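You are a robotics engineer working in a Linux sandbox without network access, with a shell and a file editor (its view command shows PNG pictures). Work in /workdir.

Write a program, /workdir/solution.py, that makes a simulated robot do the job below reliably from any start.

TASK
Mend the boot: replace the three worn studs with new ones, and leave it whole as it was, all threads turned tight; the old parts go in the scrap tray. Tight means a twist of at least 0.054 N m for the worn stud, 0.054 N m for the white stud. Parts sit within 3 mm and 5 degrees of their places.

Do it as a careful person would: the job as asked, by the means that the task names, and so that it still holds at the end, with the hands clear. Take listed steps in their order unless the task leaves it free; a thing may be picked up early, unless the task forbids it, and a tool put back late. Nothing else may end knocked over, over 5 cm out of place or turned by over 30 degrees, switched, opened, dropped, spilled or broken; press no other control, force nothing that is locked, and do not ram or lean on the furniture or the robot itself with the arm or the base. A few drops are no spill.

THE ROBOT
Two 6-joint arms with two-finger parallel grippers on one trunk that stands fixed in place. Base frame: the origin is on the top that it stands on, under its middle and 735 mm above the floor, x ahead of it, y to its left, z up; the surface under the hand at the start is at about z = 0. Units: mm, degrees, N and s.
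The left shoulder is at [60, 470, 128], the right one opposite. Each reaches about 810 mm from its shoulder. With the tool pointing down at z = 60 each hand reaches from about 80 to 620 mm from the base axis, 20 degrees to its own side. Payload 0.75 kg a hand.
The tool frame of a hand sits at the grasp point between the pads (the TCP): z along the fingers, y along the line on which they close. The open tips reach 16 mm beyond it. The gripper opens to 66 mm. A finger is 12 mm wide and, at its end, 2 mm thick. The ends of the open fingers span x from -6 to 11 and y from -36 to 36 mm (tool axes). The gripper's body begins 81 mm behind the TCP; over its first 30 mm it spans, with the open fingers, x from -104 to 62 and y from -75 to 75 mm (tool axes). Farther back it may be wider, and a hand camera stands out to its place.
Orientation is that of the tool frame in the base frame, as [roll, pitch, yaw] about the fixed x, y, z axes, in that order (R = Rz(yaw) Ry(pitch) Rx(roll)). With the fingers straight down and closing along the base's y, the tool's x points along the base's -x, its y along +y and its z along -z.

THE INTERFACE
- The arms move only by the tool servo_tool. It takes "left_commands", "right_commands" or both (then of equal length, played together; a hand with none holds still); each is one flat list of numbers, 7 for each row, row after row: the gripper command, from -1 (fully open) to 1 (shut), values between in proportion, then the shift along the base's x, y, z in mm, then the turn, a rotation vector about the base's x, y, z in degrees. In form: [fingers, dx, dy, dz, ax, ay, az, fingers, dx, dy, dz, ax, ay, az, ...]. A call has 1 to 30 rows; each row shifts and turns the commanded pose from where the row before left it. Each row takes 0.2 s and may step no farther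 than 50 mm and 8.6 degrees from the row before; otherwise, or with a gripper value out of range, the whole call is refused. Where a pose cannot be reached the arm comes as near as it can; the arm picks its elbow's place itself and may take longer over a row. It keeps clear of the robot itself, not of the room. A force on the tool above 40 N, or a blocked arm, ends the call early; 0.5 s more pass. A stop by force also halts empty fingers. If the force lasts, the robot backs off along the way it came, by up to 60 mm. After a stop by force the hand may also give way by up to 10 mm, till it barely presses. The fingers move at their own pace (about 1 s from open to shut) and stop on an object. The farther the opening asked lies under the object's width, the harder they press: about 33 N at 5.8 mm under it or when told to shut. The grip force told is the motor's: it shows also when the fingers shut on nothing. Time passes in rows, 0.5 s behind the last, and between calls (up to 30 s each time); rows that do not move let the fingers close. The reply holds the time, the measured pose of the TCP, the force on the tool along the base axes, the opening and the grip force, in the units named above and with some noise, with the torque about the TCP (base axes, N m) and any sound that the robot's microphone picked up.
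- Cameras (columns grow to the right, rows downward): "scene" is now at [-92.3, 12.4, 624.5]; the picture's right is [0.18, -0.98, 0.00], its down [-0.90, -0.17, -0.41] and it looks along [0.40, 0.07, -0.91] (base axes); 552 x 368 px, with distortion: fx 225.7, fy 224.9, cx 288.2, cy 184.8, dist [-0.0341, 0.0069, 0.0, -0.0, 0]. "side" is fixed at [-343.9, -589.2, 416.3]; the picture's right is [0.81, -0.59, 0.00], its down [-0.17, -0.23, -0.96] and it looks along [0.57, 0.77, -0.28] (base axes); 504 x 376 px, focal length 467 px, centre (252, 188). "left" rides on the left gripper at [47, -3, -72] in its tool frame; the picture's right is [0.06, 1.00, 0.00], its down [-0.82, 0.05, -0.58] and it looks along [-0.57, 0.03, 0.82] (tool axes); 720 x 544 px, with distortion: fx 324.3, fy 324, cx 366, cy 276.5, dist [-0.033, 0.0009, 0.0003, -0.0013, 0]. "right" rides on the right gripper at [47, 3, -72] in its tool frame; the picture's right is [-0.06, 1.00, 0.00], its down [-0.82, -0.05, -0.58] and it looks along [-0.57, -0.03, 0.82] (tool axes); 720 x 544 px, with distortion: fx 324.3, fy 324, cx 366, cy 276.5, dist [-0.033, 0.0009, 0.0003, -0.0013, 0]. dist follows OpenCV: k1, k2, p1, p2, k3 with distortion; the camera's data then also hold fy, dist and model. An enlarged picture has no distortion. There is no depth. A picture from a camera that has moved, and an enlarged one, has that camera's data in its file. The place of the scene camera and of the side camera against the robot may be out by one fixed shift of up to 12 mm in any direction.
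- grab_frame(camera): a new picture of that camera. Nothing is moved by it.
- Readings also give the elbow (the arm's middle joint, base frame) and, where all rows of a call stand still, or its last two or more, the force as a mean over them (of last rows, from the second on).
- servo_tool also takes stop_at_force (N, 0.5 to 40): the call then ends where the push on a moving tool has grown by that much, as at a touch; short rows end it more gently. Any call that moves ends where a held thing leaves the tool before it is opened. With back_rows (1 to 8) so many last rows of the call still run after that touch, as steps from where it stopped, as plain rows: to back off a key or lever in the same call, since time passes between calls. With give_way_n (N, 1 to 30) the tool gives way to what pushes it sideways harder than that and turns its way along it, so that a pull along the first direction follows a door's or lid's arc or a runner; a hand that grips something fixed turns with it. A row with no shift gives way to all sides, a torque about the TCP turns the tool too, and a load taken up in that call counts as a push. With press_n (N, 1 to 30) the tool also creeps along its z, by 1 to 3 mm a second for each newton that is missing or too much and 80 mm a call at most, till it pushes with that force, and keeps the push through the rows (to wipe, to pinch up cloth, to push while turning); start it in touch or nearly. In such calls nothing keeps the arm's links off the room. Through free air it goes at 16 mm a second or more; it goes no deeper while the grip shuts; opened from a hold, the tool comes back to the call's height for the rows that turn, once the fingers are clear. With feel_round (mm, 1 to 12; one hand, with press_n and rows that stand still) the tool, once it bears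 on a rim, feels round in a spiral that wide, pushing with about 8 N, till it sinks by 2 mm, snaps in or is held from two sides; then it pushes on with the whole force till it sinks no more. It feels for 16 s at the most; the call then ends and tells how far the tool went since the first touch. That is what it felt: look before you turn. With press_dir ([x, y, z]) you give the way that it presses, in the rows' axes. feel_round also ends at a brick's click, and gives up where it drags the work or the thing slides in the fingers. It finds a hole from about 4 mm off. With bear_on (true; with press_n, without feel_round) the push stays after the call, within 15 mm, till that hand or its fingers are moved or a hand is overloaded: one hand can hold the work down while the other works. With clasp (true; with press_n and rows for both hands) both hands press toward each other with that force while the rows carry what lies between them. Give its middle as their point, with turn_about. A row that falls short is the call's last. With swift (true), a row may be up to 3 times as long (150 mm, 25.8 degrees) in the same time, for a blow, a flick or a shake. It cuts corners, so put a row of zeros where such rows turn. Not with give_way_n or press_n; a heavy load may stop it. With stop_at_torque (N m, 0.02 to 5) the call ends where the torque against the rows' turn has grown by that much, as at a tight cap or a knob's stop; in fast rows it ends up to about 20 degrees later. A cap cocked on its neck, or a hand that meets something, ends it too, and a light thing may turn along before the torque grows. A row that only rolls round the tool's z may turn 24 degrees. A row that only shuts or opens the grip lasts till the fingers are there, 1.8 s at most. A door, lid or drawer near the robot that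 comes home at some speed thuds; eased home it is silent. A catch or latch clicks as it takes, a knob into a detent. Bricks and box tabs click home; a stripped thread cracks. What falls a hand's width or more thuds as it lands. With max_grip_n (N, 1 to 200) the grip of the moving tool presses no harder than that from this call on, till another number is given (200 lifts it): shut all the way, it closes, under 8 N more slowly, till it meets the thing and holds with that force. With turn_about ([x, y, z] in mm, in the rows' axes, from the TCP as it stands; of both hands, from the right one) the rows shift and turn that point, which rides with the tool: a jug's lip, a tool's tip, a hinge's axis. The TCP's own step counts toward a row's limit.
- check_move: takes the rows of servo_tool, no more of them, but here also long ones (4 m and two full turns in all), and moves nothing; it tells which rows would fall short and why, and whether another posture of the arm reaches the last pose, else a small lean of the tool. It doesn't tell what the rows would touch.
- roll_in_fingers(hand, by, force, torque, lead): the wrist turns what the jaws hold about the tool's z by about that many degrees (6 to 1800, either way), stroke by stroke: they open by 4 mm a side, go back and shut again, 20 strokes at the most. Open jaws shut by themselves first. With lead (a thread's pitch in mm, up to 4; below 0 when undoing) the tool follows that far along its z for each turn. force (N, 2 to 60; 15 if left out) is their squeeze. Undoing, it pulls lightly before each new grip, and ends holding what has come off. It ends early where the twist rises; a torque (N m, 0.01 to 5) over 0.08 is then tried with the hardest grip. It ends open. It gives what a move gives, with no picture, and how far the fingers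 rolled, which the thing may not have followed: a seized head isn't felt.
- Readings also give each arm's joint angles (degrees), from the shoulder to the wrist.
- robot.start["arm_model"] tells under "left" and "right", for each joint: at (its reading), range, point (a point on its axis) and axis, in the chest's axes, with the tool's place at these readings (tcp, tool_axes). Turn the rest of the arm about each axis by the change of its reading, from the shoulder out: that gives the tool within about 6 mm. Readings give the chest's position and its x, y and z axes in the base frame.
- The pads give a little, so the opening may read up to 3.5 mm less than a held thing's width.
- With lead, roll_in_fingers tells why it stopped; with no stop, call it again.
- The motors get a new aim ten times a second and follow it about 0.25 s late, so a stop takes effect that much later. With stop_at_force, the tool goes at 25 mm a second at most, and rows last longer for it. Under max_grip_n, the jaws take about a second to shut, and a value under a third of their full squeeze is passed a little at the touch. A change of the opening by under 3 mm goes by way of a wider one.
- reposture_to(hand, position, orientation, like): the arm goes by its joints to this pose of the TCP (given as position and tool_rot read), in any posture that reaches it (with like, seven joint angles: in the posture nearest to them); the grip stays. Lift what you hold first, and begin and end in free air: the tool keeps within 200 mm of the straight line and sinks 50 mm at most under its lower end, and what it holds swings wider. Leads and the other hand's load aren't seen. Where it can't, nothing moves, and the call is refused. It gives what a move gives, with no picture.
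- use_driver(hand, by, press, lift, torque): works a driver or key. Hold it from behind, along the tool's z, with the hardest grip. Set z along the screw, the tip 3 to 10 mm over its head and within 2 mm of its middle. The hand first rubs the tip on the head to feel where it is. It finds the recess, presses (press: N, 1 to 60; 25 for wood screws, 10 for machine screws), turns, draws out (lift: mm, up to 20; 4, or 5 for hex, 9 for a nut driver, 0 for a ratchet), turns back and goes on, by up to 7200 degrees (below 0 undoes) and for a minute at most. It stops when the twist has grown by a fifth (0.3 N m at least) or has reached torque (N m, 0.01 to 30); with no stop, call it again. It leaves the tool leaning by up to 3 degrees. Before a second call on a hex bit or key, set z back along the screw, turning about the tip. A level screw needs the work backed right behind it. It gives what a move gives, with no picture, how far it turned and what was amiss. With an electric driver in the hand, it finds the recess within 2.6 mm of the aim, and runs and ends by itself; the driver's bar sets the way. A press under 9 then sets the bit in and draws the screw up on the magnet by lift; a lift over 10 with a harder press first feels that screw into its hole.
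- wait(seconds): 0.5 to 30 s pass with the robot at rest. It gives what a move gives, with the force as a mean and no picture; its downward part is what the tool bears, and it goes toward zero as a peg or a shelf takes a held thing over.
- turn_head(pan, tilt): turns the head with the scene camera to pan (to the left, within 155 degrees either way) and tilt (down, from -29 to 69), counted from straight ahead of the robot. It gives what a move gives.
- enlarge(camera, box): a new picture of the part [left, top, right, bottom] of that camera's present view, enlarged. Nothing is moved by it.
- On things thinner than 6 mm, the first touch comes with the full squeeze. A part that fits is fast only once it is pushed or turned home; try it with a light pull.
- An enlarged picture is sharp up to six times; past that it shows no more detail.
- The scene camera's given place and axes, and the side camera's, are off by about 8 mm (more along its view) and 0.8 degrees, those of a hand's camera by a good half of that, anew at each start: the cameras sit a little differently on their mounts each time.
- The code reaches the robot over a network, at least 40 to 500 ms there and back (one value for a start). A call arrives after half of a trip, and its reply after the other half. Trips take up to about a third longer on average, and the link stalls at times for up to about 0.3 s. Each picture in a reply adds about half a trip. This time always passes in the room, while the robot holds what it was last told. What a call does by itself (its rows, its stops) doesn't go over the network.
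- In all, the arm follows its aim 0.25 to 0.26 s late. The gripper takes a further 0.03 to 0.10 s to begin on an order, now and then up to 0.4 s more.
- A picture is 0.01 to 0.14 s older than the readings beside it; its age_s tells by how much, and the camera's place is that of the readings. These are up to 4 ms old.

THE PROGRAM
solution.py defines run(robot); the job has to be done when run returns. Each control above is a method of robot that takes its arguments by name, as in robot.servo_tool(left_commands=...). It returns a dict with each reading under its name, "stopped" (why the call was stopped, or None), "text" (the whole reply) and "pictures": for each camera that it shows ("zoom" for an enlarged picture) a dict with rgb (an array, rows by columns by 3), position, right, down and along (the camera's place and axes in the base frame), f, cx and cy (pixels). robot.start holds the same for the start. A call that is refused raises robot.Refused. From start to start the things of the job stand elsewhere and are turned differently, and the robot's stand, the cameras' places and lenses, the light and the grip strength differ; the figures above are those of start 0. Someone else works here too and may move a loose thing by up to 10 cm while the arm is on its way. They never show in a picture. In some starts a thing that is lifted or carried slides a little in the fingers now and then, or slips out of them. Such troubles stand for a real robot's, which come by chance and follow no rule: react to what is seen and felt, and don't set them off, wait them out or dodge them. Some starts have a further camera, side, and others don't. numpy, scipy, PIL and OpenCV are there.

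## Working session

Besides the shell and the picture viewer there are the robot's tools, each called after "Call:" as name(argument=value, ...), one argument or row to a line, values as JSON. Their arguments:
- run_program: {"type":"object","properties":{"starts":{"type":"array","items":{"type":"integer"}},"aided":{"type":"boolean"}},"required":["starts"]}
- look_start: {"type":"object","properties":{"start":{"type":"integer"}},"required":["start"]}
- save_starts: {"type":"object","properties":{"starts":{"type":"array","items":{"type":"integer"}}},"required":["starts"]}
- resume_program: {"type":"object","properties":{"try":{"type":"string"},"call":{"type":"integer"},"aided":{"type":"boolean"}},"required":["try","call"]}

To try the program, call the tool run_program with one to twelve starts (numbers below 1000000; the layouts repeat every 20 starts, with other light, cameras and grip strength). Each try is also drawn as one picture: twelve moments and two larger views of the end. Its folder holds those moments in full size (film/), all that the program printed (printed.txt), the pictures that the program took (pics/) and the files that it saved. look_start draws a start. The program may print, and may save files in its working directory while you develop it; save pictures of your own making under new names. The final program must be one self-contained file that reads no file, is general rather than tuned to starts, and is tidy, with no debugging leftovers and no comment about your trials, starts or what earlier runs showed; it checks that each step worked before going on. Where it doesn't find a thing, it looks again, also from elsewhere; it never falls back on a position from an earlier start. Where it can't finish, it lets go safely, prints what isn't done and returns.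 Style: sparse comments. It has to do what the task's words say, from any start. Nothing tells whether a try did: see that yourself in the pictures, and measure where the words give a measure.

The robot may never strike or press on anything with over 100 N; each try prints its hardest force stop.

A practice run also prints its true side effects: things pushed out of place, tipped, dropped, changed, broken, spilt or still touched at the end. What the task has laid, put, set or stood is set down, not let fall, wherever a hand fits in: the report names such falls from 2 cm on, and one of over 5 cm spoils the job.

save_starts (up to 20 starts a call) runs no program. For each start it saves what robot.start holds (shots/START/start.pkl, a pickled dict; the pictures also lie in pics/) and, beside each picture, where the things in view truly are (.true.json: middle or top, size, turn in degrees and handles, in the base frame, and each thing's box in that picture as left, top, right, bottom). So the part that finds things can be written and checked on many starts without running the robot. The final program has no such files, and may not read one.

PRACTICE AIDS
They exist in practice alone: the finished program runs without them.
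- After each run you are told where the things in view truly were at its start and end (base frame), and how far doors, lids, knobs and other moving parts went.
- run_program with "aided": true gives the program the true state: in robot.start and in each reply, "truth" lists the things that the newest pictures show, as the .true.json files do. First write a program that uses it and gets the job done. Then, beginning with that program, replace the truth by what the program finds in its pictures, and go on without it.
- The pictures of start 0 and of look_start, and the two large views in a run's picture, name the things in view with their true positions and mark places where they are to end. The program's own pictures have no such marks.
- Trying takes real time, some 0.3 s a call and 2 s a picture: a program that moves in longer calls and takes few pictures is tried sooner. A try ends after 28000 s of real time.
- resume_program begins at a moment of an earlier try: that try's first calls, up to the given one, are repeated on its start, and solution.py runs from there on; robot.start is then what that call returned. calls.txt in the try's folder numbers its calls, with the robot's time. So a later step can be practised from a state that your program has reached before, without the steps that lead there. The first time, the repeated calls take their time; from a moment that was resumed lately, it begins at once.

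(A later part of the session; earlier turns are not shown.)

Call:
run_program(
  starts=[600,601,602,607,609,611,612,613,615,616,618,619],
)

```text
start 600: the program ran to its end; ended at 1019 s after 551 calls; force stops 0; side effects: none; picture: runs/050_start600/film.png
truly, at the start (base frame, mm): white stud middle [147.0, -161.0, 31.0], turned -90.0 degrees; white stud middle [186.0, -48.0, 140.0], turned -90.0 degrees; white stud middle [128.0, 10.0, 140.0], turned -90.0 degrees; white stud middle [147.0, -208.0, 31.0], turned -90.0 degrees; white stud middle [147.0, -255.0, 31.0], turned -90.0 degrees; white stud middle [178.0, 140.0, 140.0], turned -90.0 degrees; worn stud middle [134.0, -48.0, 137.0], turned -90.0 degrees; worn stud middle [186.0, 10.0, 137.0], turned -90.0 degrees; worn stud middle [135.0, 140.0, 137.0], turned -90.0 degrees; scrap tray top [157.0, 287.0, 12.0], turned -87.0 degrees; stud leaflet middle [419.0, -56.0, 133.0], turned -99.0 degrees; boot stand middle [157.0, 42.0, 71.0], turned -90.0 degrees; red work board middle [157.0, 42.0, 4.0], turned -90.0 degrees; stud block middle [147.0, -208.0, 16.0], turned -90.0 degrees; scrap tray middle [157.0, 287.0, 19.0], turned -87.0 degrees
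truly, at the end (base frame, mm): white stud middle [186.0, 9.0, 140.0], turned -107.0 degrees; white stud middle [185.0, -49.0, 140.0], turned -90.0 degrees; white stud middle [128.0, 9.0, 140.0], turned -90.0 degrees; white stud middle [133.0, -49.0, 140.0], turned 78.0 degrees; white stud middle [135.0, 139.0, 140.0], turned 155.0 degrees; white stud middle [178.0, 139.0, 140.0], turned -90.0 degrees; worn stud middle [149.0, 275.0, 21.0], turned 175.0 degrees; worn stud middle [168.0, 299.0, 20.0], turned 98.0 degrees; worn stud middle [149.0, 302.0, 20.0], turned 108.0 degrees; scrap tray top [157.0, 287.0, 12.0], turned -87.0 degrees; scrap tray middle [157.0, 287.0, 19.0], turned -87.0 degrees; stud block middle [147.0, -208.0, 16.0], turned -90.0 degrees; stud leaflet middle [419.0, -56.0, 133.0], turned -99.0 degrees
Done: three new studs are tight, the worn ones lie in the tray.

start 601: the program ran to its end; ended at 1121 s after 559 calls; force stops 0; side effects: none; picture: runs/050_start601/film.png
truly, at the start (base frame, mm): white stud middle [197.0, -161.0, 31.0], turned -90.0 degrees; white stud middle [236.0, -48.0, 140.0], turned -90.0 degrees; white stud middle [178.0, 10.0, 140.0], turned -90.0 degrees; white stud middle [197.0, -208.0, 31.0], turned -90.0 degrees; white stud middle [197.0, -255.0, 31.0], turned -90.0 degrees; white stud middle [228.0, 140.0, 140.0], turned -90.0 degrees; worn stud middle [184.0, -48.0, 137.0], turned -90.0 degrees; worn stud middle [236.0, 10.0, 137.0], turned -90.0 degrees; worn stud middle [185.0, 140.0, 137.0], turned -90.0 degrees; scrap tray top [207.0, 287.0, 12.0], turned -87.0 degrees; boot stand middle [207.0, 42.0, 71.0], turned -90.0 degrees; stud leaflet middle [483.0, 66.0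, 133.0], turned -80.0 degrees; red work board middle [207.0, 42.0, 4.0], turned -90.0 degrees; stud block middle [197.0, -208.0, 16.0], turned -90.0 degrees; scrap tray middle [207.0, 287.0, 19.0], turned -87.0 degrees
truly, at the end (base frame, mm): white stud middle [236.0, 10.0, 140.0], turned -115.0 degrees; white stud middle [236.0, -48.0, 140.0], turned -90.0 degrees; white stud middle [178.0, 10.0, 140.0], turned -90.0 degrees; white stud middle [184.0, -48.0, 140.0], turned 128.0 degrees; white stud middle [185.0, 140.0, 140.0], turned 167.0 degrees; white stud middle [228.0, 140.0, 140.0], turned -90.0 degrees; worn stud middle [216.0, 268.0, 21.0], turned 102.0 degrees; worn stud middle [198.0, 307.0, 21.0], turned 104.0 degrees; worn stud middle [196.0, 278.0, 21.0], turned 115.0 degrees; scrap tray top [207.0, 287.0, 12.0], turned -87.0 degrees; scrap tray middle [207.0, 287.0, 19.0], turned -87.0 degrees; stud block middle [197.0, -208.0, 16.0], turned -90.0 degrees; boot stand middle [207.0, 42.0, 71.0], turned -90.0 degrees
Done: three new studs are tight, the worn ones lie in the tray.

start 602: the program ran to its end; ended at 1083 s after 632 calls; force stops 0; side effects: none; picture: runs/050_start602/film.png
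truly, at the start (base frame, mm): white stud middle [247.0, -161.0, 31.0], turned -90.0 degrees; white stud middle [286.0, -48.0, 140.0], turned -90.0 degrees; white stud middle [228.0, 10.0, 140.0], turned -90.0 degrees; white stud middle [247.0, -208.0, 31.0], turned -90.0 degrees; white stud middle [247.0, -255.0, 31.0], turned -90.0 degrees; white stud middle [278.0, 140.0, 140.0], turned -90.0 degrees; worn stud middle [234.0, -48.0, 137.0], turned -90.0 degrees; worn stud middle [286.0, 10.0, 137.0], turned -90.0 degrees; worn stud middle [235.0, 140.0, 137.0], turned -90.0 degrees; scrap tray top [257.0, 287.0, 12.0], turned -87.0 degrees; boot stand middle [257.0, 42.0, 71.0], turned -90.0 degrees; stud block middle [247.0, -208.0, 16.0], turned -90.0 degrees; red work board middle [257.0, 42.0, 4.0], turned -90.0 degrees; scrap tray middle [257.0, 287.0, 19.0], turned -87.0 degrees; stud leaflet middle [534.0, -20.0, 133.0], turned -80.0 degrees
truly, at the end (base frame, mm): white stud middle [285.0, 11.0, 140.0], turned -117.0 degrees; white stud middle [285.0, -47.0, 140.0], turned -90.0 degrees; white stud middle [227.0, 11.0, 140.0], turned -90.0 degrees; white stud middle [233.0, -47.0, 140.0], turned -173.0 degrees; white stud middle [235.0, 141.0, 140.0], turned 167.0 degrees; white stud middle [278.0, 141.0, 140.0], turned -90.0 degrees; worn stud middle [260.0, 270.0, 21.0], turned 164.0 degrees; worn stud middle [246.0, 310.0, 21.0], turned 106.0 degrees; worn stud middle [267.0, 303.0, 21.0], turned 107.0 degrees; scrap tray top [257.0, 287.0, 12.0], turned -87.0 degrees; scrap tray middle [257.0, 287.0, 19.0], turned -87.0 degrees; stud block middle [247.0, -207.0, 16.0], turned -90.0 degrees; boot stand middle [256.0, 43.0, 71.0], turned -90.0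 degrees
Done: three new studs are tight, the worn ones lie in the tray.

start 607: the program ran to its end; ended at 1133 s after 640 calls; force stops 0; side effects: none; picture: runs/050_start607/film.png
truly, at the start (base frame, mm): white stud middle [247.0, -161.0, 31.0], turned -90.0 degrees; white stud middle [286.0, -48.0, 140.0], turned -90.0 degrees; white stud middle [228.0, 10.0, 140.0], turned -90.0 degrees; white stud middle [247.0, -208.0, 31.0], turned -90.0 degrees; white stud middle [247.0, -255.0, 31.0], turned -90.0 degrees; white stud middle [278.0, 140.0, 140.0], turned -90.0 degrees; worn stud middle [234.0, -48.0, 137.0], turned -90.0 degrees; worn stud middle [286.0, 10.0, 137.0], turned -90.0 degrees; worn stud middle [235.0, 140.0, 137.0], turned -90.0 degrees; scrap tray top [384.0, 110.0, 9.0], turned -76.0 degrees; boot stand middle [257.0, 42.0, 71.0], turned -90.0 degrees; stud block middle [247.0, -208.0, 16.0], turned -90.0 degrees; red work board middle [257.0, 42.0, 4.0], turned -90.0 degrees; scrap tray middle [385.0, 110.0, 16.0], turned -76.0 degrees; stud leaflet middle [567.0, 112.0, 133.0], turned -93.0 degrees
truly, at the end (base frame, mm): white stud middle [285.0, 10.0, 140.0], turned -121.0 degrees; white stud middle [285.0, -48.0, 140.0], turned -90.0 degrees; white stud middle [227.0, 11.0, 140.0], turned -90.0 degrees; white stud middle [233.0, -48.0, 140.0], turned -178.0 degrees; white stud middle [235.0, 140.0, 140.0], turned 169.0 degrees; white stud middle [278.0, 140.0, 140.0], turned -90.0 degrees; worn stud middle [406.0, 97.0, 15.0], turned -170.0 degrees; worn stud middle [402.0, 141.0, 15.0], turned 170.0 degrees; worn stud middle [400.0, 118.0, 15.0], turned 133.0 degrees; scrap tray top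 [384.0, 110.0, 9.0], turned -76.0 degrees; stud block middle [247.0, -208.0, 16.0], turned -90.0 degrees; scrap tray middle [385.0, 110.0, 16.0], turned -76.0 degrees; boot stand middle [256.0, 42.0, 71.0], turned -90.0 degrees
Done: three new studs are tight, the worn ones lie in the tray.

start 609: the program ran to its end; ended at 1060 s after 630 calls; force stops 0; side effects: none; picture: runs/050_start609/film.png
truly, at the start (base frame, mm): white stud middle [297.0, -161.0, 31.0], turned -90.0 degrees; white stud middle [336.0, -48.0, 140.0], turned -90.0 degrees; white stud middle [278.0, 10.0, 140.0], turned -90.0 degrees; white stud middle [297.0, -208.0, 31.0], turned -90.0 degrees; white stud middle [297.0, -255.0, 31.0], turned -90.0 degrees; white stud middle [328.0, 140.0, 140.0], turned -90.0 degrees; worn stud middle [284.0, -48.0, 137.0], turned -90.0 degrees; worn stud middle [336.0, 10.0, 137.0], turned -90.0 degrees; worn stud middle [285.0, 140.0, 137.0], turned -90.0 degrees; scrap tray top [307.0, 287.0, 12.0], turned -87.0 degrees; boot stand middle [307.0, 42.0, 71.0], turned -90.0 degrees; stud block middle [297.0, -208.0, 16.0], turned -90.0 degrees; red work board middle [307.0, 42.0, 4.0], turned -90.0 degrees; scrap tray middle [307.0, 287.0, 19.0], turned -87.0 degrees; stud leaflet middle [587.0, 139.0, 133.0], turned -101.0 degrees
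truly, at the end (base frame, mm): white stud middle [335.0, 11.0, 140.0], turned -154.0 degrees; white stud middle [335.0, -47.0, 140.0], turned -90.0 degrees; white stud middle [277.0, 11.0, 140.0], turned -90.0 degrees; white stud middle [283.0, -47.0, 140.0], turned 173.0 degrees; white stud middle [284.0, 141.0, 140.0], turned -125.0 degrees; white stud middle [327.0, 141.0, 140.0], turned -90.0 degrees; worn stud middle [300.0, 272.0, 20.0], turned 163.0 degrees; worn stud middle [299.0, 306.0, 21.0], turned 112.0 degrees; worn stud middle [312.0, 294.0, 21.0], turned 110.0 degrees; scrap tray top [307.0, 287.0, 12.0], turned -87.0 degrees; scrap tray middle [307.0, 287.0, 19.0], turned -87.0 degrees; stud block middle [297.0, -208.0, 16.0], turned -90.0 degrees; boot stand middle [306.0, 43.0, 71.0], turned -90.0 degrees
Done: three new studs are tight, the worn ones lie in the tray.

start 611: the program ran to its end; ended at 911 s after 566 calls; force stops 0; side effects: none; picture: runs/050_start611/film.png
truly, at the start (base frame, mm): white stud middle [147.0, -211.0, 31.0], turned -90.0 degrees; white stud middle [186.0, -98.0, 140.0], turned -90.0 degrees; white stud middle [128.0, -40.0, 140.0], turned -90.0 degrees; white stud middle [147.0, -258.0, 31.0], turned -90.0 degrees; white stud middle [147.0, -305.0, 31.0], turned -90.0 degrees; white stud middle [178.0, 90.0, 140.0], turned -90.0 degrees; worn stud middle [134.0, -98.0, 137.0], turned -90.0 degrees; worn stud middle [186.0, -40.0, 137.0], turned -90.0 degrees; worn stud middle [135.0, 90.0, 137.0], turned -90.0 degrees; scrap tray top [157.0, 237.0, 12.0], turned -87.0 degrees; boot stand middle [157.0, -8.0, 71.0], turned -90.0 degrees; stud leaflet middle [483.0, -68.0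, 133.0], turned -93.0 degrees; red work board middle [157.0, -8.0, 4.0], turned -90.0 degrees; stud block middle [147.0, -258.0, 16.0], turned -90.0 degrees; scrap tray middle [157.0, 237.0, 19.0], turned -87.0 degrees
truly, at the end (base frame, mm): white stud middle [185.0, -39.0, 140.0], turned -110.0 degrees; white stud middle [185.0, -97.0, 140.0], turned -90.0 degrees; white stud middle [127.0, -39.0, 140.0], turned -90.0 degrees; white stud middle [133.0, -97.0, 140.0], turned 74.0 degrees; white stud middle [135.0, 91.0, 140.0], turned 113.0 degrees; white stud middle [178.0, 91.0, 140.0], turned -90.0 degrees; worn stud middle [168.0, 231.0, 21.0], turned 165.0 degrees; worn stud middle [168.0, 263.0, 20.0], turned 102.0 degrees; worn stud middle [148.0, 242.0, 21.0], turned 102.0 degrees; scrap tray top [157.0, 237.0, 12.0], turned -87.0 degrees; stud block middle [147.0, -258.0, 16.0], turned -90.0 degrees; scrap tray middle [157.0, 237.0, 19.0], turned -87.0 degrees; stud leaflet middle [483.0, -68.0, 133.0], turned -93.0 degrees
Done: three new studs are tight, the worn ones lie in the tray.

start 612: the program ran to its end; ended at 990 s after 565 calls; force stops 0; side effects: none; picture: runs/050_start612/film.png
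truly, at the start (base frame, mm): white stud middle [147.0, -161.0, 31.0], turned -90.0 degrees; white stud middle [186.0, -48.0, 140.0], turned -90.0 degrees; white stud middle [128.0, 10.0, 140.0], turned -90.0 degrees; white stud middle [147.0, -208.0, 31.0], turned -90.0 degrees; white stud middle [147.0, -255.0, 31.0], turned -90.0 degrees; white stud middle [178.0, 140.0, 140.0], turned -90.0 degrees; worn stud middle [134.0, -48.0, 137.0], turned -90.0 degrees; worn stud middle [186.0, 10.0, 137.0], turned -90.0 degrees; worn stud middle [135.0, 140.0, 137.0], turned -90.0 degrees; scrap tray top [157.0, 287.0, 12.0], turned -87.0 degrees; boot stand middle [157.0, 42.0, 71.0], turned -90.0 degrees; stud leaflet middle [428.0, 42.0, 133.0], turned -103.0 degrees; stud block middle [147.0, -208.0, 16.0], turned -90.0 degrees; red work board middle [157.0, 42.0, 4.0], turned -90.0 degrees; scrap tray middle [157.0, 287.0, 19.0], turned -87.0 degrees
truly, at the end (base frame, mm): white stud middle [185.0, 11.0, 140.0], turned -112.0 degrees; white stud middle [185.0, -47.0, 140.0], turned -90.0 degrees; white stud middle [127.0, 11.0, 140.0], turned -90.0 degrees; white stud middle [133.0, -47.0, 140.0], turned 73.0 degrees; white stud middle [135.0, 141.0, 140.0], turned 155.0 degrees; white stud middle [178.0, 141.0, 140.0], turned -90.0 degrees; worn stud middle [169.0, 279.0, 21.0], turned 164.0 degrees; worn stud middle [174.0, 305.0, 20.0], turned 80.0 degrees; worn stud middle [149.0, 285.0, 20.0], turned 118.0 degrees; scrap tray top [157.0, 287.0, 12.0], turned -87.0 degrees; scrap tray middle [157.0, 287.0, 19.0], turned -87.0 degrees; stud block middle [147.0, -208.0, 16.0], turned -90.0 degrees; stud leaflet middle [428.0, 42.0, 133.0], turned -103.0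 degrees
Done: three new studs are tight, the worn ones lie in the tray.

start 613: the program ran to its end; ended at 926 s after 544 calls; force stops 0; side effects: none; picture: runs/050_start613/film.png
truly, at the start (base frame, mm): white stud middle [147.0, -161.0, 31.0], turned -90.0 degrees; white stud middle [186.0, -48.0, 140.0], turned -90.0 degrees; white stud middle [128.0, 10.0, 140.0], turned -90.0 degrees; white stud middle [147.0, -208.0, 31.0], turned -90.0 degrees; white stud middle [147.0, -255.0, 31.0], turned -90.0 degrees; white stud middle [178.0, 140.0, 140.0], turned -90.0 degrees; worn stud middle [134.0, -48.0, 137.0], turned -90.0 degrees; worn stud middle [186.0, 10.0, 137.0], turned -90.0 degrees; worn stud middle [135.0, 140.0, 137.0], turned -90.0 degrees; scrap tray top [157.0, 287.0, 12.0], turned -87.0 degrees; boot stand middle [157.0, 42.0, 71.0], turned -90.0 degrees; red work board middle [157.0, 42.0, 4.0], turned -90.0 degrees; stud block middle [147.0, -208.0, 16.0], turned -90.0 degrees; stud leaflet middle [489.0, 11.0, 133.0], turned -91.0 degrees; scrap tray middle [157.0, 287.0, 19.0], turned -87.0 degrees
truly, at the end (base frame, mm): white stud middle [185.0, 10.0, 140.0], turned -114.0 degrees; white stud middle [185.0, -48.0, 140.0], turned -90.0 degrees; white stud middle [127.0, 11.0, 140.0], turned -90.0 degrees; white stud middle [133.0, -47.0, 140.0], turned 71.0 degrees; white stud middle [135.0, 141.0, 140.0], turned 162.0 degrees; white stud middle [178.0, 140.0, 140.0], turned -90.0 degrees; worn stud middle [157.0, 265.0, 20.0], turned 119.0 degrees; worn stud middle [146.0, 304.0, 20.0], turned 103.0 degrees; worn stud middle [173.0, 295.0, 21.0], turned 105.0 degrees; scrap tray top [156.0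, 285.0, 12.0], turned -87.0 degrees; scrap tray middle [156.0, 285.0, 19.0], turned -87.0 degrees; stud block middle [147.0, -208.0, 16.0], turned -90.0 degrees
Done: three new studs are tight, the worn ones lie in the tray.

start 615: the program ran to its end; ended at 979 s after 551 calls; force stops 0; side effects: none; picture: runs/050_start615/film.png
truly, at the start (base frame, mm): white stud middle [197.0, -161.0, 31.0], turned -90.0 degrees; white stud middle [236.0, -48.0, 140.0], turned -90.0 degrees; white stud middle [178.0, 10.0, 140.0], turned -90.0 degrees; white stud middle [197.0, -208.0, 31.0], turned -90.0 degrees; white stud middle [197.0, -255.0, 31.0], turned -90.0 degrees; white stud middle [228.0, 140.0, 140.0], turned -90.0 degrees; worn stud middle [184.0, -48.0, 137.0], turned -90.0 degrees; worn stud middle [236.0, 10.0, 137.0], turned -90.0 degrees; worn stud middle [185.0, 140.0, 137.0], turned -90.0 degrees; scrap tray top [223.0, 236.0, 12.0], turned 178.0 degrees; boot stand middle [207.0, 42.0, 71.0], turned -90.0 degrees; stud block middle [197.0, -208.0, 16.0], turned -90.0 degrees; red work board middle [207.0, 42.0, 4.0], turned -90.0 degrees; stud leaflet middle [493.0, 32.0, 133.0], turned -83.0 degrees; scrap tray middle [223.0, 236.0, 19.0], turned 178.0 degrees
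truly, at the end (base frame, mm): white stud middle [235.0, 10.0, 140.0], turned -116.0 degrees; white stud middle [235.0, -48.0, 140.0], turned -90.0 degrees; white stud middle [177.0, 11.0, 140.0], turned -90.0 degrees; white stud middle [183.0, -47.0, 140.0], turned 52.0 degrees; white stud middle [185.0, 141.0, 140.0], turned 162.0 degrees; white stud middle [228.0, 140.0, 140.0], turned -90.0 degrees; worn stud middle [208.0, 251.0, 21.0], turned 17.0 degrees; worn stud middle [239.0, 240.0, 20.0], turned -169.0 degrees; worn stud middle [259.0, 254.0, 20.0], turned 143.0 degrees; scrap tray top [223.0, 235.0, 12.0], turned 178.0 degrees; scrap tray middle [223.0, 235.0, 19.0], turned 178.0 degrees; stud block middle [197.0, -208.0, 16.0], turned -90.0 degrees; boot stand middle [206.0, 43.0, 71.0], turned -90.0 degrees
Done: three new studs are tight, the worn ones lie in the tray.

start 616: the program ran to its end; ended at 1131 s after 622 calls; force stops 0; side effects: none; picture: runs/050_start616/film.png
truly, at the start (base frame, mm): white stud middle [297.0, -211.0, 31.0], turned -90.0 degrees; white stud middle [336.0, -98.0, 140.0], turned -90.0 degrees; white stud middle [278.0, -40.0, 140.0], turned -90.0 degrees; white stud middle [297.0, -258.0, 31.0], turned -90.0 degrees; white stud middle [297.0, -305.0, 31.0], turned -90.0 degrees; white stud middle [328.0, 90.0, 140.0], turned -90.0 degrees; worn stud middle [284.0, -98.0, 137.0], turned -90.0 degrees; worn stud middle [336.0, -40.0, 137.0], turned -90.0 degrees; worn stud middle [285.0, 90.0, 137.0], turned -90.0 degrees; scrap tray top [307.0, 237.0, 12.0], turned -87.0 degrees; boot stand middle [307.0, -8.0, 71.0], turned -90.0 degrees; stud block middle [297.0, -258.0,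 16.0], turned -90.0 degrees; red work board middle [307.0, -8.0, 4.0], turned -90.0 degrees; scrap tray middle [307.0, 237.0, 19.0], turned -87.0 degrees; stud leaflet middle [572.0, 80.0, 133.0], turned -91.0 degrees
truly, at the end (base frame, mm): white stud middle [335.0, -40.0, 140.0], turned -123.0 degrees; white stud middle [335.0, -98.0, 140.0], turned -90.0 degrees; white stud middle [277.0, -40.0, 140.0], turned -90.0 degrees; white stud middle [284.0, 90.0, 140.0], turned 103.0 degrees; white stud middle [283.0, -98.0, 140.0], turned 119.0 degrees; white stud middle [327.0, 90.0, 140.0], turned -90.0 degrees; worn stud middle [320.0, 221.0, 20.0], turned 176.0 degrees; worn stud middle [303.0, 260.0, 20.0], turned 160.0 degrees; worn stud middle [294.0, 239.0, 21.0], turned 106.0 degrees; scrap tray top [307.0, 237.0, 12.0], turned -87.0 degrees; stud block middle [297.0, -258.0, 16.0], turned -90.0 degrees; scrap tray middle [307.0, 237.0, 19.0], turned -87.0 degrees
Done: three new studs are tight, the worn ones lie in the tray.

start 618: the program ran to its end; ended at 1099 s after 576 calls; force stops 0; side effects: none; picture: runs/050_start618/film.png
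truly, at the start (base frame, mm): white stud middle [247.0, -161.0, 31.0], turned -90.0 degrees; white stud middle [286.0, -48.0, 140.0], turned -90.0 degrees; white stud middle [228.0, 10.0, 140.0], turned -90.0 degrees; white stud middle [247.0, -208.0, 31.0], turned -90.0 degrees; white stud middle [247.0, -255.0, 31.0], turned -90.0 degrees; white stud middle [278.0, 140.0, 140.0], turned -90.0 degrees; worn stud middle [234.0, -48.0, 137.0], turned -90.0 degrees; worn stud middle [286.0, 10.0, 137.0], turned -90.0 degrees; worn stud middle [235.0, 140.0, 137.0], turned -90.0 degrees; scrap tray top [257.0, 287.0, 12.0], turned -87.0 degrees; boot stand middle [257.0, 42.0, 71.0], turned -90.0 degrees; stud block middle [247.0, -208.0, 16.0], turned -90.0 degrees; scrap tray middle [257.0, 287.0, 19.0], turned -87.0 degrees; red work board middle [257.0, 42.0, 4.0], turned -90.0 degrees; stud leaflet middle [555.0, 58.0, 133.0], turned -80.0 degrees
truly, at the end (base frame, mm): white stud middle [285.0, 10.0, 140.0], turned -122.0 degrees; white stud middle [285.0, -48.0, 140.0], turned -90.0 degrees; white stud middle [227.0, 11.0, 140.0], turned -90.0 degrees; white stud middle [233.0, -47.0, 140.0], turned 121.0 degrees; white stud middle [235.0, 141.0, 140.0], turned 167.0 degrees; white stud middle [278.0, 140.0, 140.0], turned -90.0 degrees; worn stud middle [268.0, 278.0, 21.0], turned 105.0 degrees; worn stud middle [238.0, 313.0, 20.0], turned 95.0 degrees; worn stud middle [266.0, 310.0, 21.0], turned 109.0 degrees; scrap tray top [257.0, 287.0, 12.0], turned -87.0 degrees; scrap tray middle [257.0, 287.0, 19.0], turned -87.0 degrees; stud block middle [247.0, -208.0, 16.0], turned -90.0 degrees; boot stand middle [256.0, 42.0, 71.0], turned -90.0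 degrees
Done: three new studs are tight, the worn ones lie in the tray.

start 619: the program ran to its end; ended at 985 s after 560 calls; force stops 0; side effects: none; picture: runs/050_start619/film.png
truly, at the start (base frame, mm): white stud middle [197.0, -161.0, 31.0], turned -90.0 degrees; white stud middle [236.0, -48.0, 140.0], turned -90.0 degrees; white stud middle [178.0, 10.0, 140.0], turned -90.0 degrees; white stud middle [197.0, -208.0, 31.0], turned -90.0 degrees; white stud middle [197.0, -255.0, 31.0], turned -90.0 degrees; white stud middle [228.0, 140.0, 140.0], turned -90.0 degrees; worn stud middle [184.0, -48.0, 137.0], turned -90.0 degrees; worn stud middle [236.0, 10.0, 137.0], turned -90.0 degrees; worn stud middle [185.0, 140.0, 137.0], turned -90.0 degrees; scrap tray top [207.0, 287.0, 12.0], turned -87.0 degrees; boot stand middle [207.0, 42.0, 71.0], turned -90.0 degrees; stud block middle [197.0, -208.0, 16.0], turned -90.0 degrees; red work board middle [207.0, 42.0, 4.0], turned -90.0 degrees; stud leaflet middle [481.0, -6.0, 133.0], turned -101.0 degrees; scrap tray middle [207.0, 287.0, 19.0], turned -87.0 degrees
truly, at the end (base frame, mm): white stud middle [235.0, 10.0, 140.0], turned -115.0 degrees; white stud middle [235.0, -48.0, 140.0], turned -90.0 degrees; white stud middle [177.0, 10.0, 140.0], turned -90.0 degrees; white stud middle [183.0, -48.0, 140.0], turned -172.0 degrees; white stud middle [185.0, 140.0, 140.0], turned 165.0 degrees; white stud middle [228.0, 140.0, 140.0], turned -90.0 degrees; worn stud middle [221.0, 273.0, 21.0], turned 103.0 degrees; worn stud middle [191.0, 293.0, 20.0], turned 140.0 degrees; worn stud middle [216.0, 322.0, 21.0], turned 111.0 degrees; scrap tray top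 [207.0, 288.0, 12.0], turned -87.0 degrees; scrap tray middle [207.0, 288.0, 19.0], turned -87.0 degrees; stud block middle [197.0, -208.0, 16.0], turned -90.0 degrees; boot stand middle [206.0, 42.0, 71.0], turned -90.0 degrees
Done: three new studs are tight, the worn ones lie in the tray.
```

```bash
cd /workdir; cmp solution.py dev/sol_v3.py && echo same; wc -l solution.py; ls -d runs/050* ; grep -n "open(\|truth\|pickle\|imwrite\|\.save(" solution.py; grep -n "#" solution.py | head -80
```

```text
same
1199 solution.py
runs/050_start600
runs/050_start601
runs/050_start602
runs/050_start607
runs/050_start609
runs/050_start611
runs/050_start612
runs/050_start613
runs/050_start615
runs/050_start616
runs/050_start618
runs/050_start619
13:# The parts, in mm. A stud's heights count from the underside of its hexagon.
15:CONES = {"new": [(7.8, HEX_HEIGHT), (5.5, 16.3), (4.0, 18.0)], "worn": [(7.7, HEX_HEIGHT), (6.8, 11.6)]}  # radius, height
23:# The arms, in mm and degrees, joints from the shoulder out.
28:ELBOW_ROOM = {"left": 65.0, "right": 150.0}  # a wall stands close beside the left arm
33:# The work: mm, N and N m.
228:        x, spread = np.r_[step, np.zeros(6)], np.r_[spread, [0.3] * 5, 0.01]  # the last six: blur swells each layer's outlines
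334:        self.lean = {}  # by how much each hand has to lean to work here
377:        self.frames = {}  # for each hand that has seen it: that hand's shift and spin
445:        self.lag = np.array([SAG - FRICTION, SAG + FRICTION])  # of each joint behind its aim, going down and going up
720:    # Getting about
760:    # Finding things
876:    # Working on a stud. Way is 1 to undo and -1 to do up; roll is the tool's yaw from its bearing.
1087:    # The job
```

View /workdir/runs/050_start616/film.png

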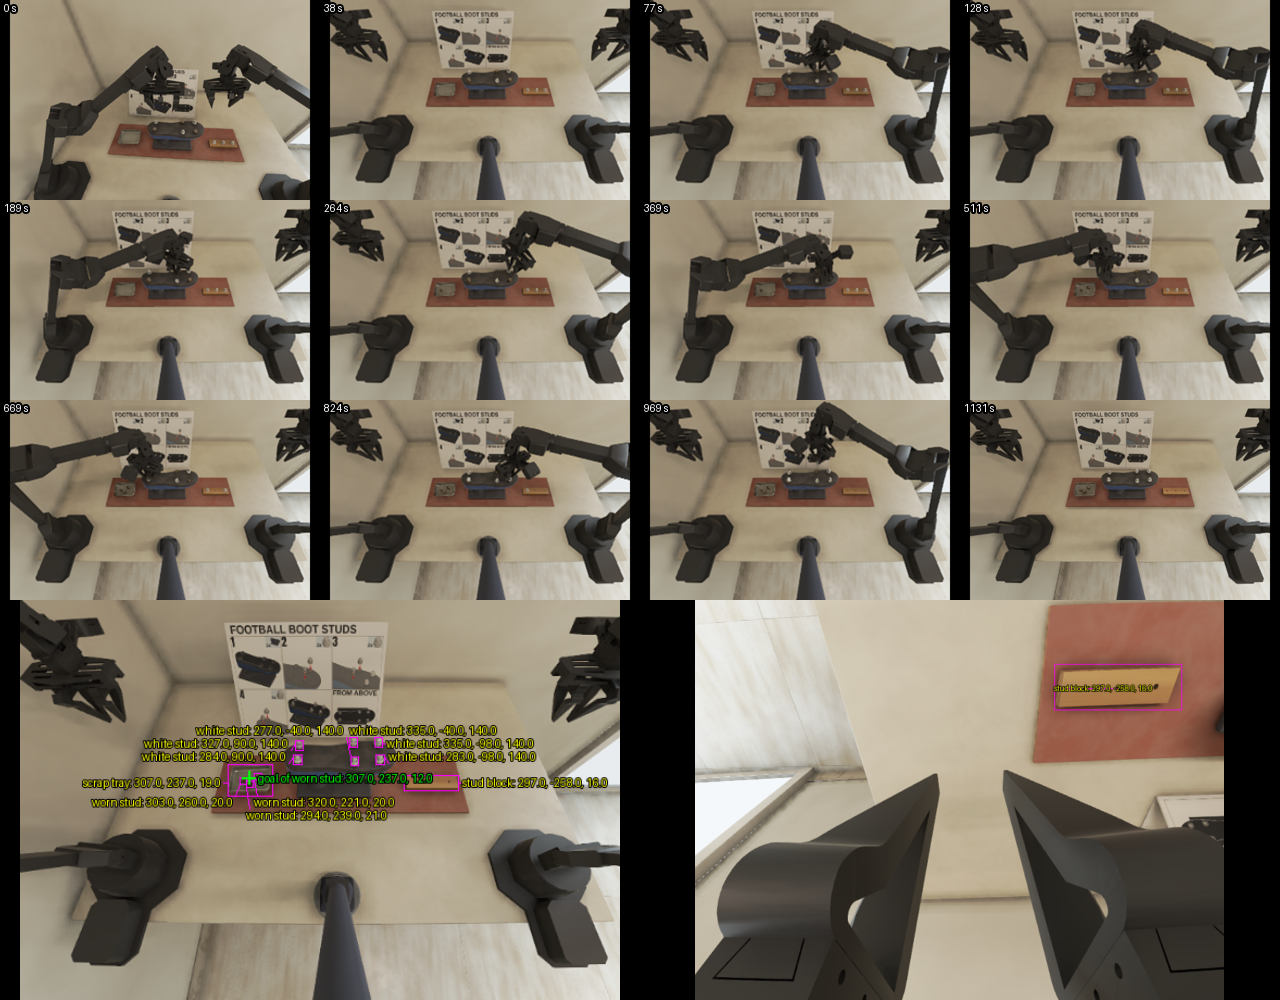

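Call:
run_program(
  starts=[703,704,705,706,708,710,714,717],
  aided=false,
)

```text
start 703: the program ran to its end; ended at 900 s after 569 calls; force stops 0; side effects: none; picture: runs/051_start703/film.png
truly, at the start (base frame, mm): white stud middle [197.0, -161.0, 31.0], turned -90.0 degrees; white stud middle [236.0, -48.0, 140.0], turned -90.0 degrees; white stud middle [178.0, 10.0, 140.0], turned -90.0 degrees; white stud middle [197.0, -208.0, 31.0], turned -90.0 degrees; white stud middle [197.0, -255.0, 31.0], turned -90.0 degrees; white stud middle [228.0, 140.0, 140.0], turned -90.0 degrees; worn stud middle [184.0, -48.0, 137.0], turned -90.0 degrees; worn stud middle [236.0, 10.0, 137.0], turned -90.0 degrees; worn stud middle [185.0, 140.0, 137.0], turned -90.0 degrees; scrap tray top [207.0, 287.0, 12.0], turned -87.0 degrees; boot stand middle [207.0, 42.0, 71.0], turned -90.0 degrees; stud leaflet middle [470.0, 40.0, 133.0], turned -97.0 degrees; stud block middle [197.0, -208.0, 16.0], turned -90.0 degrees; red work board middle [207.0, 42.0, 4.0], turned -90.0 degrees; scrap tray middle [207.0, 287.0, 19.0], turned -87.0 degrees
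truly, at the end (base frame, mm): white stud middle [235.0, 9.0, 140.0], turned -115.0 degrees; white stud middle [235.0, -49.0, 140.0], turned -90.0 degrees; white stud middle [177.0, 10.0, 140.0], turned -90.0 degrees; white stud middle [183.0, -48.0, 140.0], turned -170.0 degrees; white stud middle [185.0, 139.0, 140.0], turned 167.0 degrees; white stud middle [228.0, 139.0, 140.0], turned -90.0 degrees; worn stud middle [215.0, 279.0, 21.0], turned 103.0 degrees; worn stud middle [187.0, 292.0, 20.0], turned 112.0 degrees; worn stud middle [214.0, 310.0, 21.0], turned 107.0 degrees; scrap tray top [207.0, 287.0, 12.0], turned -87.0 degrees; scrap tray middle [207.0, 287.0, 19.0], turned -87.0 degrees; stud block middle [197.0, -208.0, 16.0], turned -90.0 degrees; boot stand middle [207.0, 41.0, 71.0], turned -90.0 degrees
Done: three new studs are tight, the worn ones lie in the tray.

start 704: the program ran to its end; ended at 941 s after 564 calls; force stops 0; side effects: none; picture: runs/051_start704/film.png
truly, at the start (base frame, mm): white stud middle [197.0, -161.0, 31.0], turned -90.0 degrees; white stud middle [236.0, -48.0, 140.0], turned -90.0 degrees; white stud middle [178.0, 10.0, 140.0], turned -90.0 degrees; white stud middle [197.0, -208.0, 31.0], turned -90.0 degrees; white stud middle [197.0, -255.0, 31.0], turned -90.0 degrees; white stud middle [228.0, 140.0, 140.0], turned -90.0 degrees; worn stud middle [184.0, -48.0, 137.0], turned -90.0 degrees; worn stud middle [236.0, 10.0, 137.0], turned -90.0 degrees; worn stud middle [185.0, 140.0, 137.0], turned -90.0 degrees; scrap tray top [207.0, 287.0, 12.0], turned -87.0 degrees; boot stand middle [207.0, 42.0, 71.0], turned -90.0 degrees; stud leaflet middle [501.0, 75.0,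 133.0], turned -100.0 degrees; stud block middle [197.0, -208.0, 16.0], turned -90.0 degrees; scrap tray middle [207.0, 287.0, 19.0], turned -87.0 degrees; red work board middle [207.0, 42.0, 4.0], turned -90.0 degrees
truly, at the end (base frame, mm): white stud middle [235.0, 10.0, 140.0], turned -134.0 degrees; white stud middle [235.0, -48.0, 140.0], turned -90.0 degrees; white stud middle [177.0, 11.0, 140.0], turned -90.0 degrees; white stud middle [183.0, -47.0, 140.0], turned 70.0 degrees; white stud middle [185.0, 141.0, 140.0], turned 165.0 degrees; white stud middle [228.0, 140.0, 140.0], turned -90.0 degrees; worn stud middle [220.0, 276.0, 21.0], turned 102.0 degrees; worn stud middle [199.0, 311.0, 20.0], turned 99.0 degrees; worn stud middle [196.0, 278.0, 21.0], turned 112.0 degrees; scrap tray top [207.0, 287.0, 12.0], turned -87.0 degrees; scrap tray middle [207.0, 287.0, 19.0], turned -87.0 degrees; stud block middle [197.0, -208.0, 16.0], turned -90.0 degrees; boot stand middle [206.0, 42.0, 71.0], turned -90.0 degrees; stud leaflet middle [501.0, 75.0, 133.0], turned -100.0 degrees
Done: three new studs are tight, the worn ones lie in the tray.

start 705: the program ran to its end; ended at 1013 s after 539 calls; force stops 0; side effects: none; picture: runs/051_start705/film.png
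truly, at the start (base frame, mm): white stud middle [197.0, -161.0, 31.0], turned -90.0 degrees; white stud middle [236.0, -48.0, 140.0], turned -90.0 degrees; white stud middle [178.0, 10.0, 140.0], turned -90.0 degrees; white stud middle [197.0, -208.0, 31.0], turned -90.0 degrees; white stud middle [197.0, -255.0, 31.0], turned -90.0 degrees; white stud middle [228.0, 140.0, 140.0], turned -90.0 degrees; worn stud middle [184.0, -48.0, 137.0], turned -90.0 degrees; worn stud middle [236.0, 10.0, 137.0], turned -90.0 degrees; worn stud middle [185.0, 140.0, 137.0], turned -90.0 degrees; scrap tray top [207.0, 287.0, 12.0], turned -87.0 degrees; boot stand middle [207.0, 42.0, 71.0], turned -90.0 degrees; stud block middle [197.0, -208.0, 16.0], turned -90.0 degrees; red work board middle [207.0, 42.0, 4.0], turned -90.0 degrees; stud leaflet middle [484.0, -8.0, 133.0], turned -73.0 degrees; scrap tray middle [207.0, 287.0, 19.0], turned -87.0 degrees
truly, at the end (base frame, mm): white stud middle [236.0, 10.0, 140.0], turned -118.0 degrees; white stud middle [236.0, -48.0, 140.0], turned -90.0 degrees; white stud middle [178.0, 10.0, 140.0], turned -90.0 degrees; white stud middle [184.0, -48.0, 140.0], turned -172.0 degrees; white stud middle [186.0, 140.0, 140.0], turned 163.0 degrees; white stud middle [229.0, 140.0, 140.0], turned -90.0 degrees; worn stud middle [218.0, 279.0, 21.0], turned 94.0 degrees; worn stud middle [197.0, 304.0, 21.0], turned 103.0 degrees; worn stud middle [197.0, 278.0, 21.0], turned 109.0 degrees; scrap tray top [207.0, 287.0, 12.0], turned -87.0 degrees; scrap tray middle [207.0, 287.0, 19.0], turned -87.0 degrees; stud block middle [197.0, -208.0, 16.0], turned -90.0 degrees; boot stand middle [207.0, 42.0, 71.0], turned -90.0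 degrees
Done: three new studs are tight, the worn ones lie in the tray.

start 706: the program ran to its end; ended at 942 s after 599 calls; force stops 0; side effects: none; picture: runs/051_start706/film.png
truly, at the start (base frame, mm): white stud middle [197.0, -161.0, 31.0], turned -90.0 degrees; white stud middle [236.0, -48.0, 140.0], turned -90.0 degrees; white stud middle [178.0, 10.0, 140.0], turned -90.0 degrees; white stud middle [197.0, -208.0, 31.0], turned -90.0 degrees; white stud middle [197.0, -255.0, 31.0], turned -90.0 degrees; white stud middle [228.0, 140.0, 140.0], turned -90.0 degrees; worn stud middle [184.0, -48.0, 137.0], turned -90.0 degrees; worn stud middle [236.0, 10.0, 137.0], turned -90.0 degrees; worn stud middle [185.0, 140.0, 137.0], turned -90.0 degrees; scrap tray top [207.0, 287.0, 12.0], turned -87.0 degrees; boot stand middle [207.0, 42.0, 71.0], turned -90.0 degrees; stud leaflet middle [467.0, -65.0, 133.0], turned -98.0 degrees; red work board middle [207.0, 42.0, 4.0], turned -90.0 degrees; stud block middle [197.0, -208.0, 16.0], turned -90.0 degrees; scrap tray middle [207.0, 287.0, 19.0], turned -87.0 degrees
truly, at the end (base frame, mm): white stud middle [236.0, 10.0, 140.0], turned -113.0 degrees; white stud middle [235.0, -48.0, 140.0], turned -90.0 degrees; white stud middle [178.0, 11.0, 140.0], turned -90.0 degrees; white stud middle [183.0, -47.0, 140.0], turned 69.0 degrees; white stud middle [185.0, 141.0, 140.0], turned 159.0 degrees; white stud middle [228.0, 140.0, 140.0], turned -90.0 degrees; worn stud middle [220.0, 283.0, 21.0], turned 156.0 degrees; worn stud middle [193.0, 302.0, 20.0], turned 100.0 degrees; worn stud middle [221.0, 313.0, 21.0], turned 101.0 degrees; scrap tray top [207.0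, 287.0, 12.0], turned -87.0 degrees; scrap tray middle [207.0, 287.0, 19.0], turned -87.0 degrees; stud block middle [197.0, -207.0, 16.0], turned -90.0 degrees; boot stand middle [207.0, 43.0, 71.0], turned -90.0 degrees; stud leaflet middle [467.0, -65.0, 133.0], turned -98.0 degrees
Done: three new studs are tight, the worn ones lie in the tray.

start 708: the program ran to its end; ended at 1021 s after 562 calls; force stops 0; side effects: none; picture: runs/051_start708/film.png
truly, at the start (base frame, mm): white stud middle [197.0, -161.0, 31.0], turned -90.0 degrees; white stud middle [236.0, -48.0, 140.0], turned -90.0 degrees; white stud middle [178.0, 10.0, 140.0], turned -90.0 degrees; white stud middle [197.0, -208.0, 31.0], turned -90.0 degrees; white stud middle [197.0, -255.0, 31.0], turned -90.0 degrees; white stud middle [228.0, 140.0, 140.0], turned -90.0 degrees; worn stud middle [184.0, -48.0, 137.0], turned -90.0 degrees; worn stud middle [236.0, 10.0, 137.0], turned -90.0 degrees; worn stud middle [185.0, 140.0, 137.0], turned -90.0 degrees; scrap tray top [207.0, 287.0, 12.0], turned -87.0 degrees; boot stand middle [207.0, 42.0, 71.0], turned -90.0 degrees; stud leaflet middle [467.0, 107.0, 133.0], turned -86.0 degrees; stud block middle [197.0, -208.0, 16.0], turned -90.0 degrees; red work board middle [207.0, 42.0, 4.0], turned -90.0 degrees; scrap tray middle [207.0, 287.0, 19.0], turned -87.0 degrees
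truly, at the end (base frame, mm): white stud middle [236.0, 10.0, 140.0], turned -114.0 degrees; white stud middle [236.0, -48.0, 140.0], turned -90.0 degrees; white stud middle [178.0, 10.0, 140.0], turned -90.0 degrees; white stud middle [184.0, -48.0, 140.0], turned 69.0 degrees; white stud middle [185.0, 140.0, 140.0], turned 161.0 degrees; white stud middle [228.0, 140.0, 140.0], turned -90.0 degrees; worn stud middle [218.0, 280.0, 21.0], turned 114.0 degrees; worn stud middle [194.0, 297.0, 20.0], turned 112.0 degrees; worn stud middle [218.0, 315.0, 21.0], turned 106.0 degrees; scrap tray top [207.0, 287.0, 12.0], turned -87.0 degrees; scrap tray middle [207.0, 287.0, 19.0], turned -87.0 degrees; stud block middle [197.0, -208.0, 16.0], turned -90.0 degrees; stud leaflet middle [467.0, 107.0, 133.0], turned -86.0 degrees; boot stand middle [207.0, 42.0, 71.0], turned -90.0 degrees
Done: three new studs are tight, the worn ones lie in the tray.

start 710: the program ran to its end; ended at 140 s after 102 calls; force stops 0; side effects: none; picture: runs/051_start710/film.png
truly, at the start (base frame, mm): white stud middle [247.0, -161.0, 31.0], turned -90.0 degrees; white stud middle [286.0, -48.0, 140.0], turned -90.0 degrees; white stud middle [228.0, 10.0, 140.0], turned -90.0 degrees; white stud middle [247.0, -208.0, 31.0], turned -90.0 degrees; white stud middle [247.0, -255.0, 31.0], turned -90.0 degrees; white stud middle [278.0, 140.0, 140.0], turned -90.0 degrees; worn stud middle [234.0, -48.0, 137.0], turned -90.0 degrees; worn stud middle [286.0, 10.0, 137.0], turned -90.0 degrees; worn stud middle [235.0, 140.0, 137.0], turned -90.0 degrees; scrap tray top [257.0, 287.0, 12.0], turned -87.0 degrees; boot stand middle [257.0, 42.0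, 71.0], turned -90.0 degrees; stud block middle [247.0, -208.0, 16.0], turned -90.0 degrees; scrap tray middle [257.0, 287.0, 19.0], turned -87.0 degrees; red work board middle [257.0, 42.0, 4.0], turned -90.0 degrees; stud leaflet middle [571.0, 167.0, 133.0], turned -88.0 degrees
truly, at the end (base frame, mm): white stud middle [247.0, -161.0, 31.0], turned -90.0 degrees; white stud middle [286.0, -48.0, 140.0], turned -90.0 degrees; white stud middle [228.0, 10.0, 140.0], turned -90.0 degrees; white stud middle [247.0, -208.0, 31.0], turned -90.0 degrees; white stud middle [247.0, -255.0, 31.0], turned -90.0 degrees; white stud middle [278.0, 140.0, 140.0], turned -90.0 degrees; worn stud middle [234.0, -48.0, 137.0], turned -90.0 degrees; worn stud middle [286.0, 10.0, 137.0], turned -90.0 degrees; worn stud middle [235.0, 140.0, 137.0], turned -90.0 degrees; scrap tray top [257.0, 287.0, 12.0], turned -87.0 degrees; scrap tray middle [257.0, 287.0, 19.0], turned -87.0 degrees; stud block middle [247.0, -208.0, 16.0], turned -90.0 degrees; stud leaflet middle [571.0, 167.0, 133.0], turned -88.0 degrees; boot stand middle [257.0, 42.0, 71.0], turned -90.0 degrees
Trouble: the right camera does not show the fingers
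Trouble: the right camera does not show the fingers
Trouble: the right camera does not show the fingers
Trouble: the right camera does not show the fingers
Trouble: the right camera does not show the fingers
Trouble: the right camera does not show the fingers
Not done: the work was not begun

start 714: the program ran to its end; ended at 918 s after 557 calls; force stops 0; side effects: none; picture: runs/051_start714/film.png
truly, at the start (base frame, mm): white stud middle [197.0, -161.0, 31.0], turned -90.0 degrees; white stud middle [236.0, -48.0, 140.0], turned -90.0 degrees; white stud middle [178.0, 10.0, 140.0], turned -90.0 degrees; white stud middle [197.0, -208.0, 31.0], turned -90.0 degrees; white stud middle [197.0, -255.0, 31.0], turned -90.0 degrees; white stud middle [228.0, 140.0, 140.0], turned -90.0 degrees; worn stud middle [184.0, -48.0, 137.0], turned -90.0 degrees; worn stud middle [236.0, 10.0, 137.0], turned -90.0 degrees; worn stud middle [185.0, 140.0, 137.0], turned -90.0 degrees; scrap tray top [207.0, 287.0, 12.0], turned -87.0 degrees; boot stand middle [207.0, 42.0, 71.0], turned -90.0 degrees; stud block middle [197.0, -208.0, 16.0], turned -90.0 degrees; red work board middle [207.0, 42.0, 4.0], turned -90.0 degrees; stud leaflet middle [489.0, 152.0, 133.0], turned -106.0 degrees; scrap tray middle [207.0, 287.0, 19.0], turned -87.0 degrees
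truly, at the end (base frame, mm): white stud middle [235.0, 9.0, 140.0], turned -124.0 degrees; white stud middle [235.0, -49.0, 140.0], turned -90.0 degrees; white stud middle [177.0, 9.0, 140.0], turned -90.0 degrees; white stud middle [183.0, -49.0, 140.0], turned 180.0 degrees; white stud middle [185.0, 139.0, 140.0], turned 168.0 degrees; white stud middle [228.0, 139.0, 140.0], turned -90.0 degrees; worn stud middle [213.0, 274.0, 20.0], turned 113.0 degrees; worn stud middle [197.0, 301.0, 20.0], turned 111.0 degrees; worn stud middle [218.0, 295.0, 21.0], turned 107.0 degrees; scrap tray top [207.0, 286.0, 12.0], turned -87.0 degrees; scrap tray middle [207.0, 286.0, 19.0], turned -87.0 degrees; stud block middle [197.0, -207.0, 16.0], turned -90.0 degrees; stud leaflet middle [489.0, 152.0, 133.0], turned -106.0 degrees; boot stand middle [207.0, 41.0, 71.0], turned -90.0 degrees
Done: three new studs are tight, the worn ones lie in the tray.

start 717: the program ran to its end; ended at 917 s after 539 calls; force stops 0; side effects: none; picture: runs/051_start717/film.png
truly, at the start (base frame, mm): white stud middle [197.0, -161.0, 31.0], turned -90.0 degrees; white stud middle [236.0, -48.0, 140.0], turned -90.0 degrees; white stud middle [178.0, 10.0, 140.0], turned -90.0 degrees; white stud middle [197.0, -208.0, 31.0], turned -90.0 degrees; white stud middle [197.0, -255.0, 31.0], turned -90.0 degrees; white stud middle [228.0, 140.0, 140.0], turned -90.0 degrees; worn stud middle [184.0, -48.0, 137.0], turned -90.0 degrees; worn stud middle [236.0, 10.0, 137.0], turned -90.0 degrees; worn stud middle [185.0, 140.0, 137.0], turned -90.0 degrees; scrap tray top [207.0, 287.0, 12.0], turned -87.0 degrees; boot stand middle [207.0, 42.0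, 71.0], turned -90.0 degrees; stud leaflet middle [466.0, -10.0, 133.0], turned -101.0 degrees; stud block middle [197.0, -208.0, 16.0], turned -90.0 degrees; red work board middle [207.0, 42.0, 4.0], turned -90.0 degrees; scrap tray middle [207.0, 287.0, 19.0], turned -87.0 degrees
truly, at the end (base frame, mm): white stud middle [235.0, 10.0, 140.0], turned -120.0 degrees; white stud middle [235.0, -48.0, 140.0], turned -90.0 degrees; white stud middle [177.0, 10.0, 140.0], turned -90.0 degrees; white stud middle [183.0, -48.0, 140.0], turned -176.0 degrees; white stud middle [185.0, 140.0, 140.0], turned 160.0 degrees; white stud middle [228.0, 140.0, 140.0], turned -90.0 degrees; worn stud middle [200.0, 272.0, 21.0], turned 106.0 degrees; worn stud middle [197.0, 305.0, 21.0], turned 96.0 degrees; worn stud middle [218.0, 292.0, 21.0], turned 97.0 degrees; scrap tray top [207.0, 286.0, 12.0], turned -87.0 degrees; scrap tray middle [207.0, 286.0, 19.0], turned -87.0 degrees; stud block middle [197.0, -208.0, 16.0], turned -90.0 degrees; boot stand middle [206.0, 42.0, 71.0], turned -90.0 degrees
Done: three new studs are tight, the worn ones lie in the tray.
```

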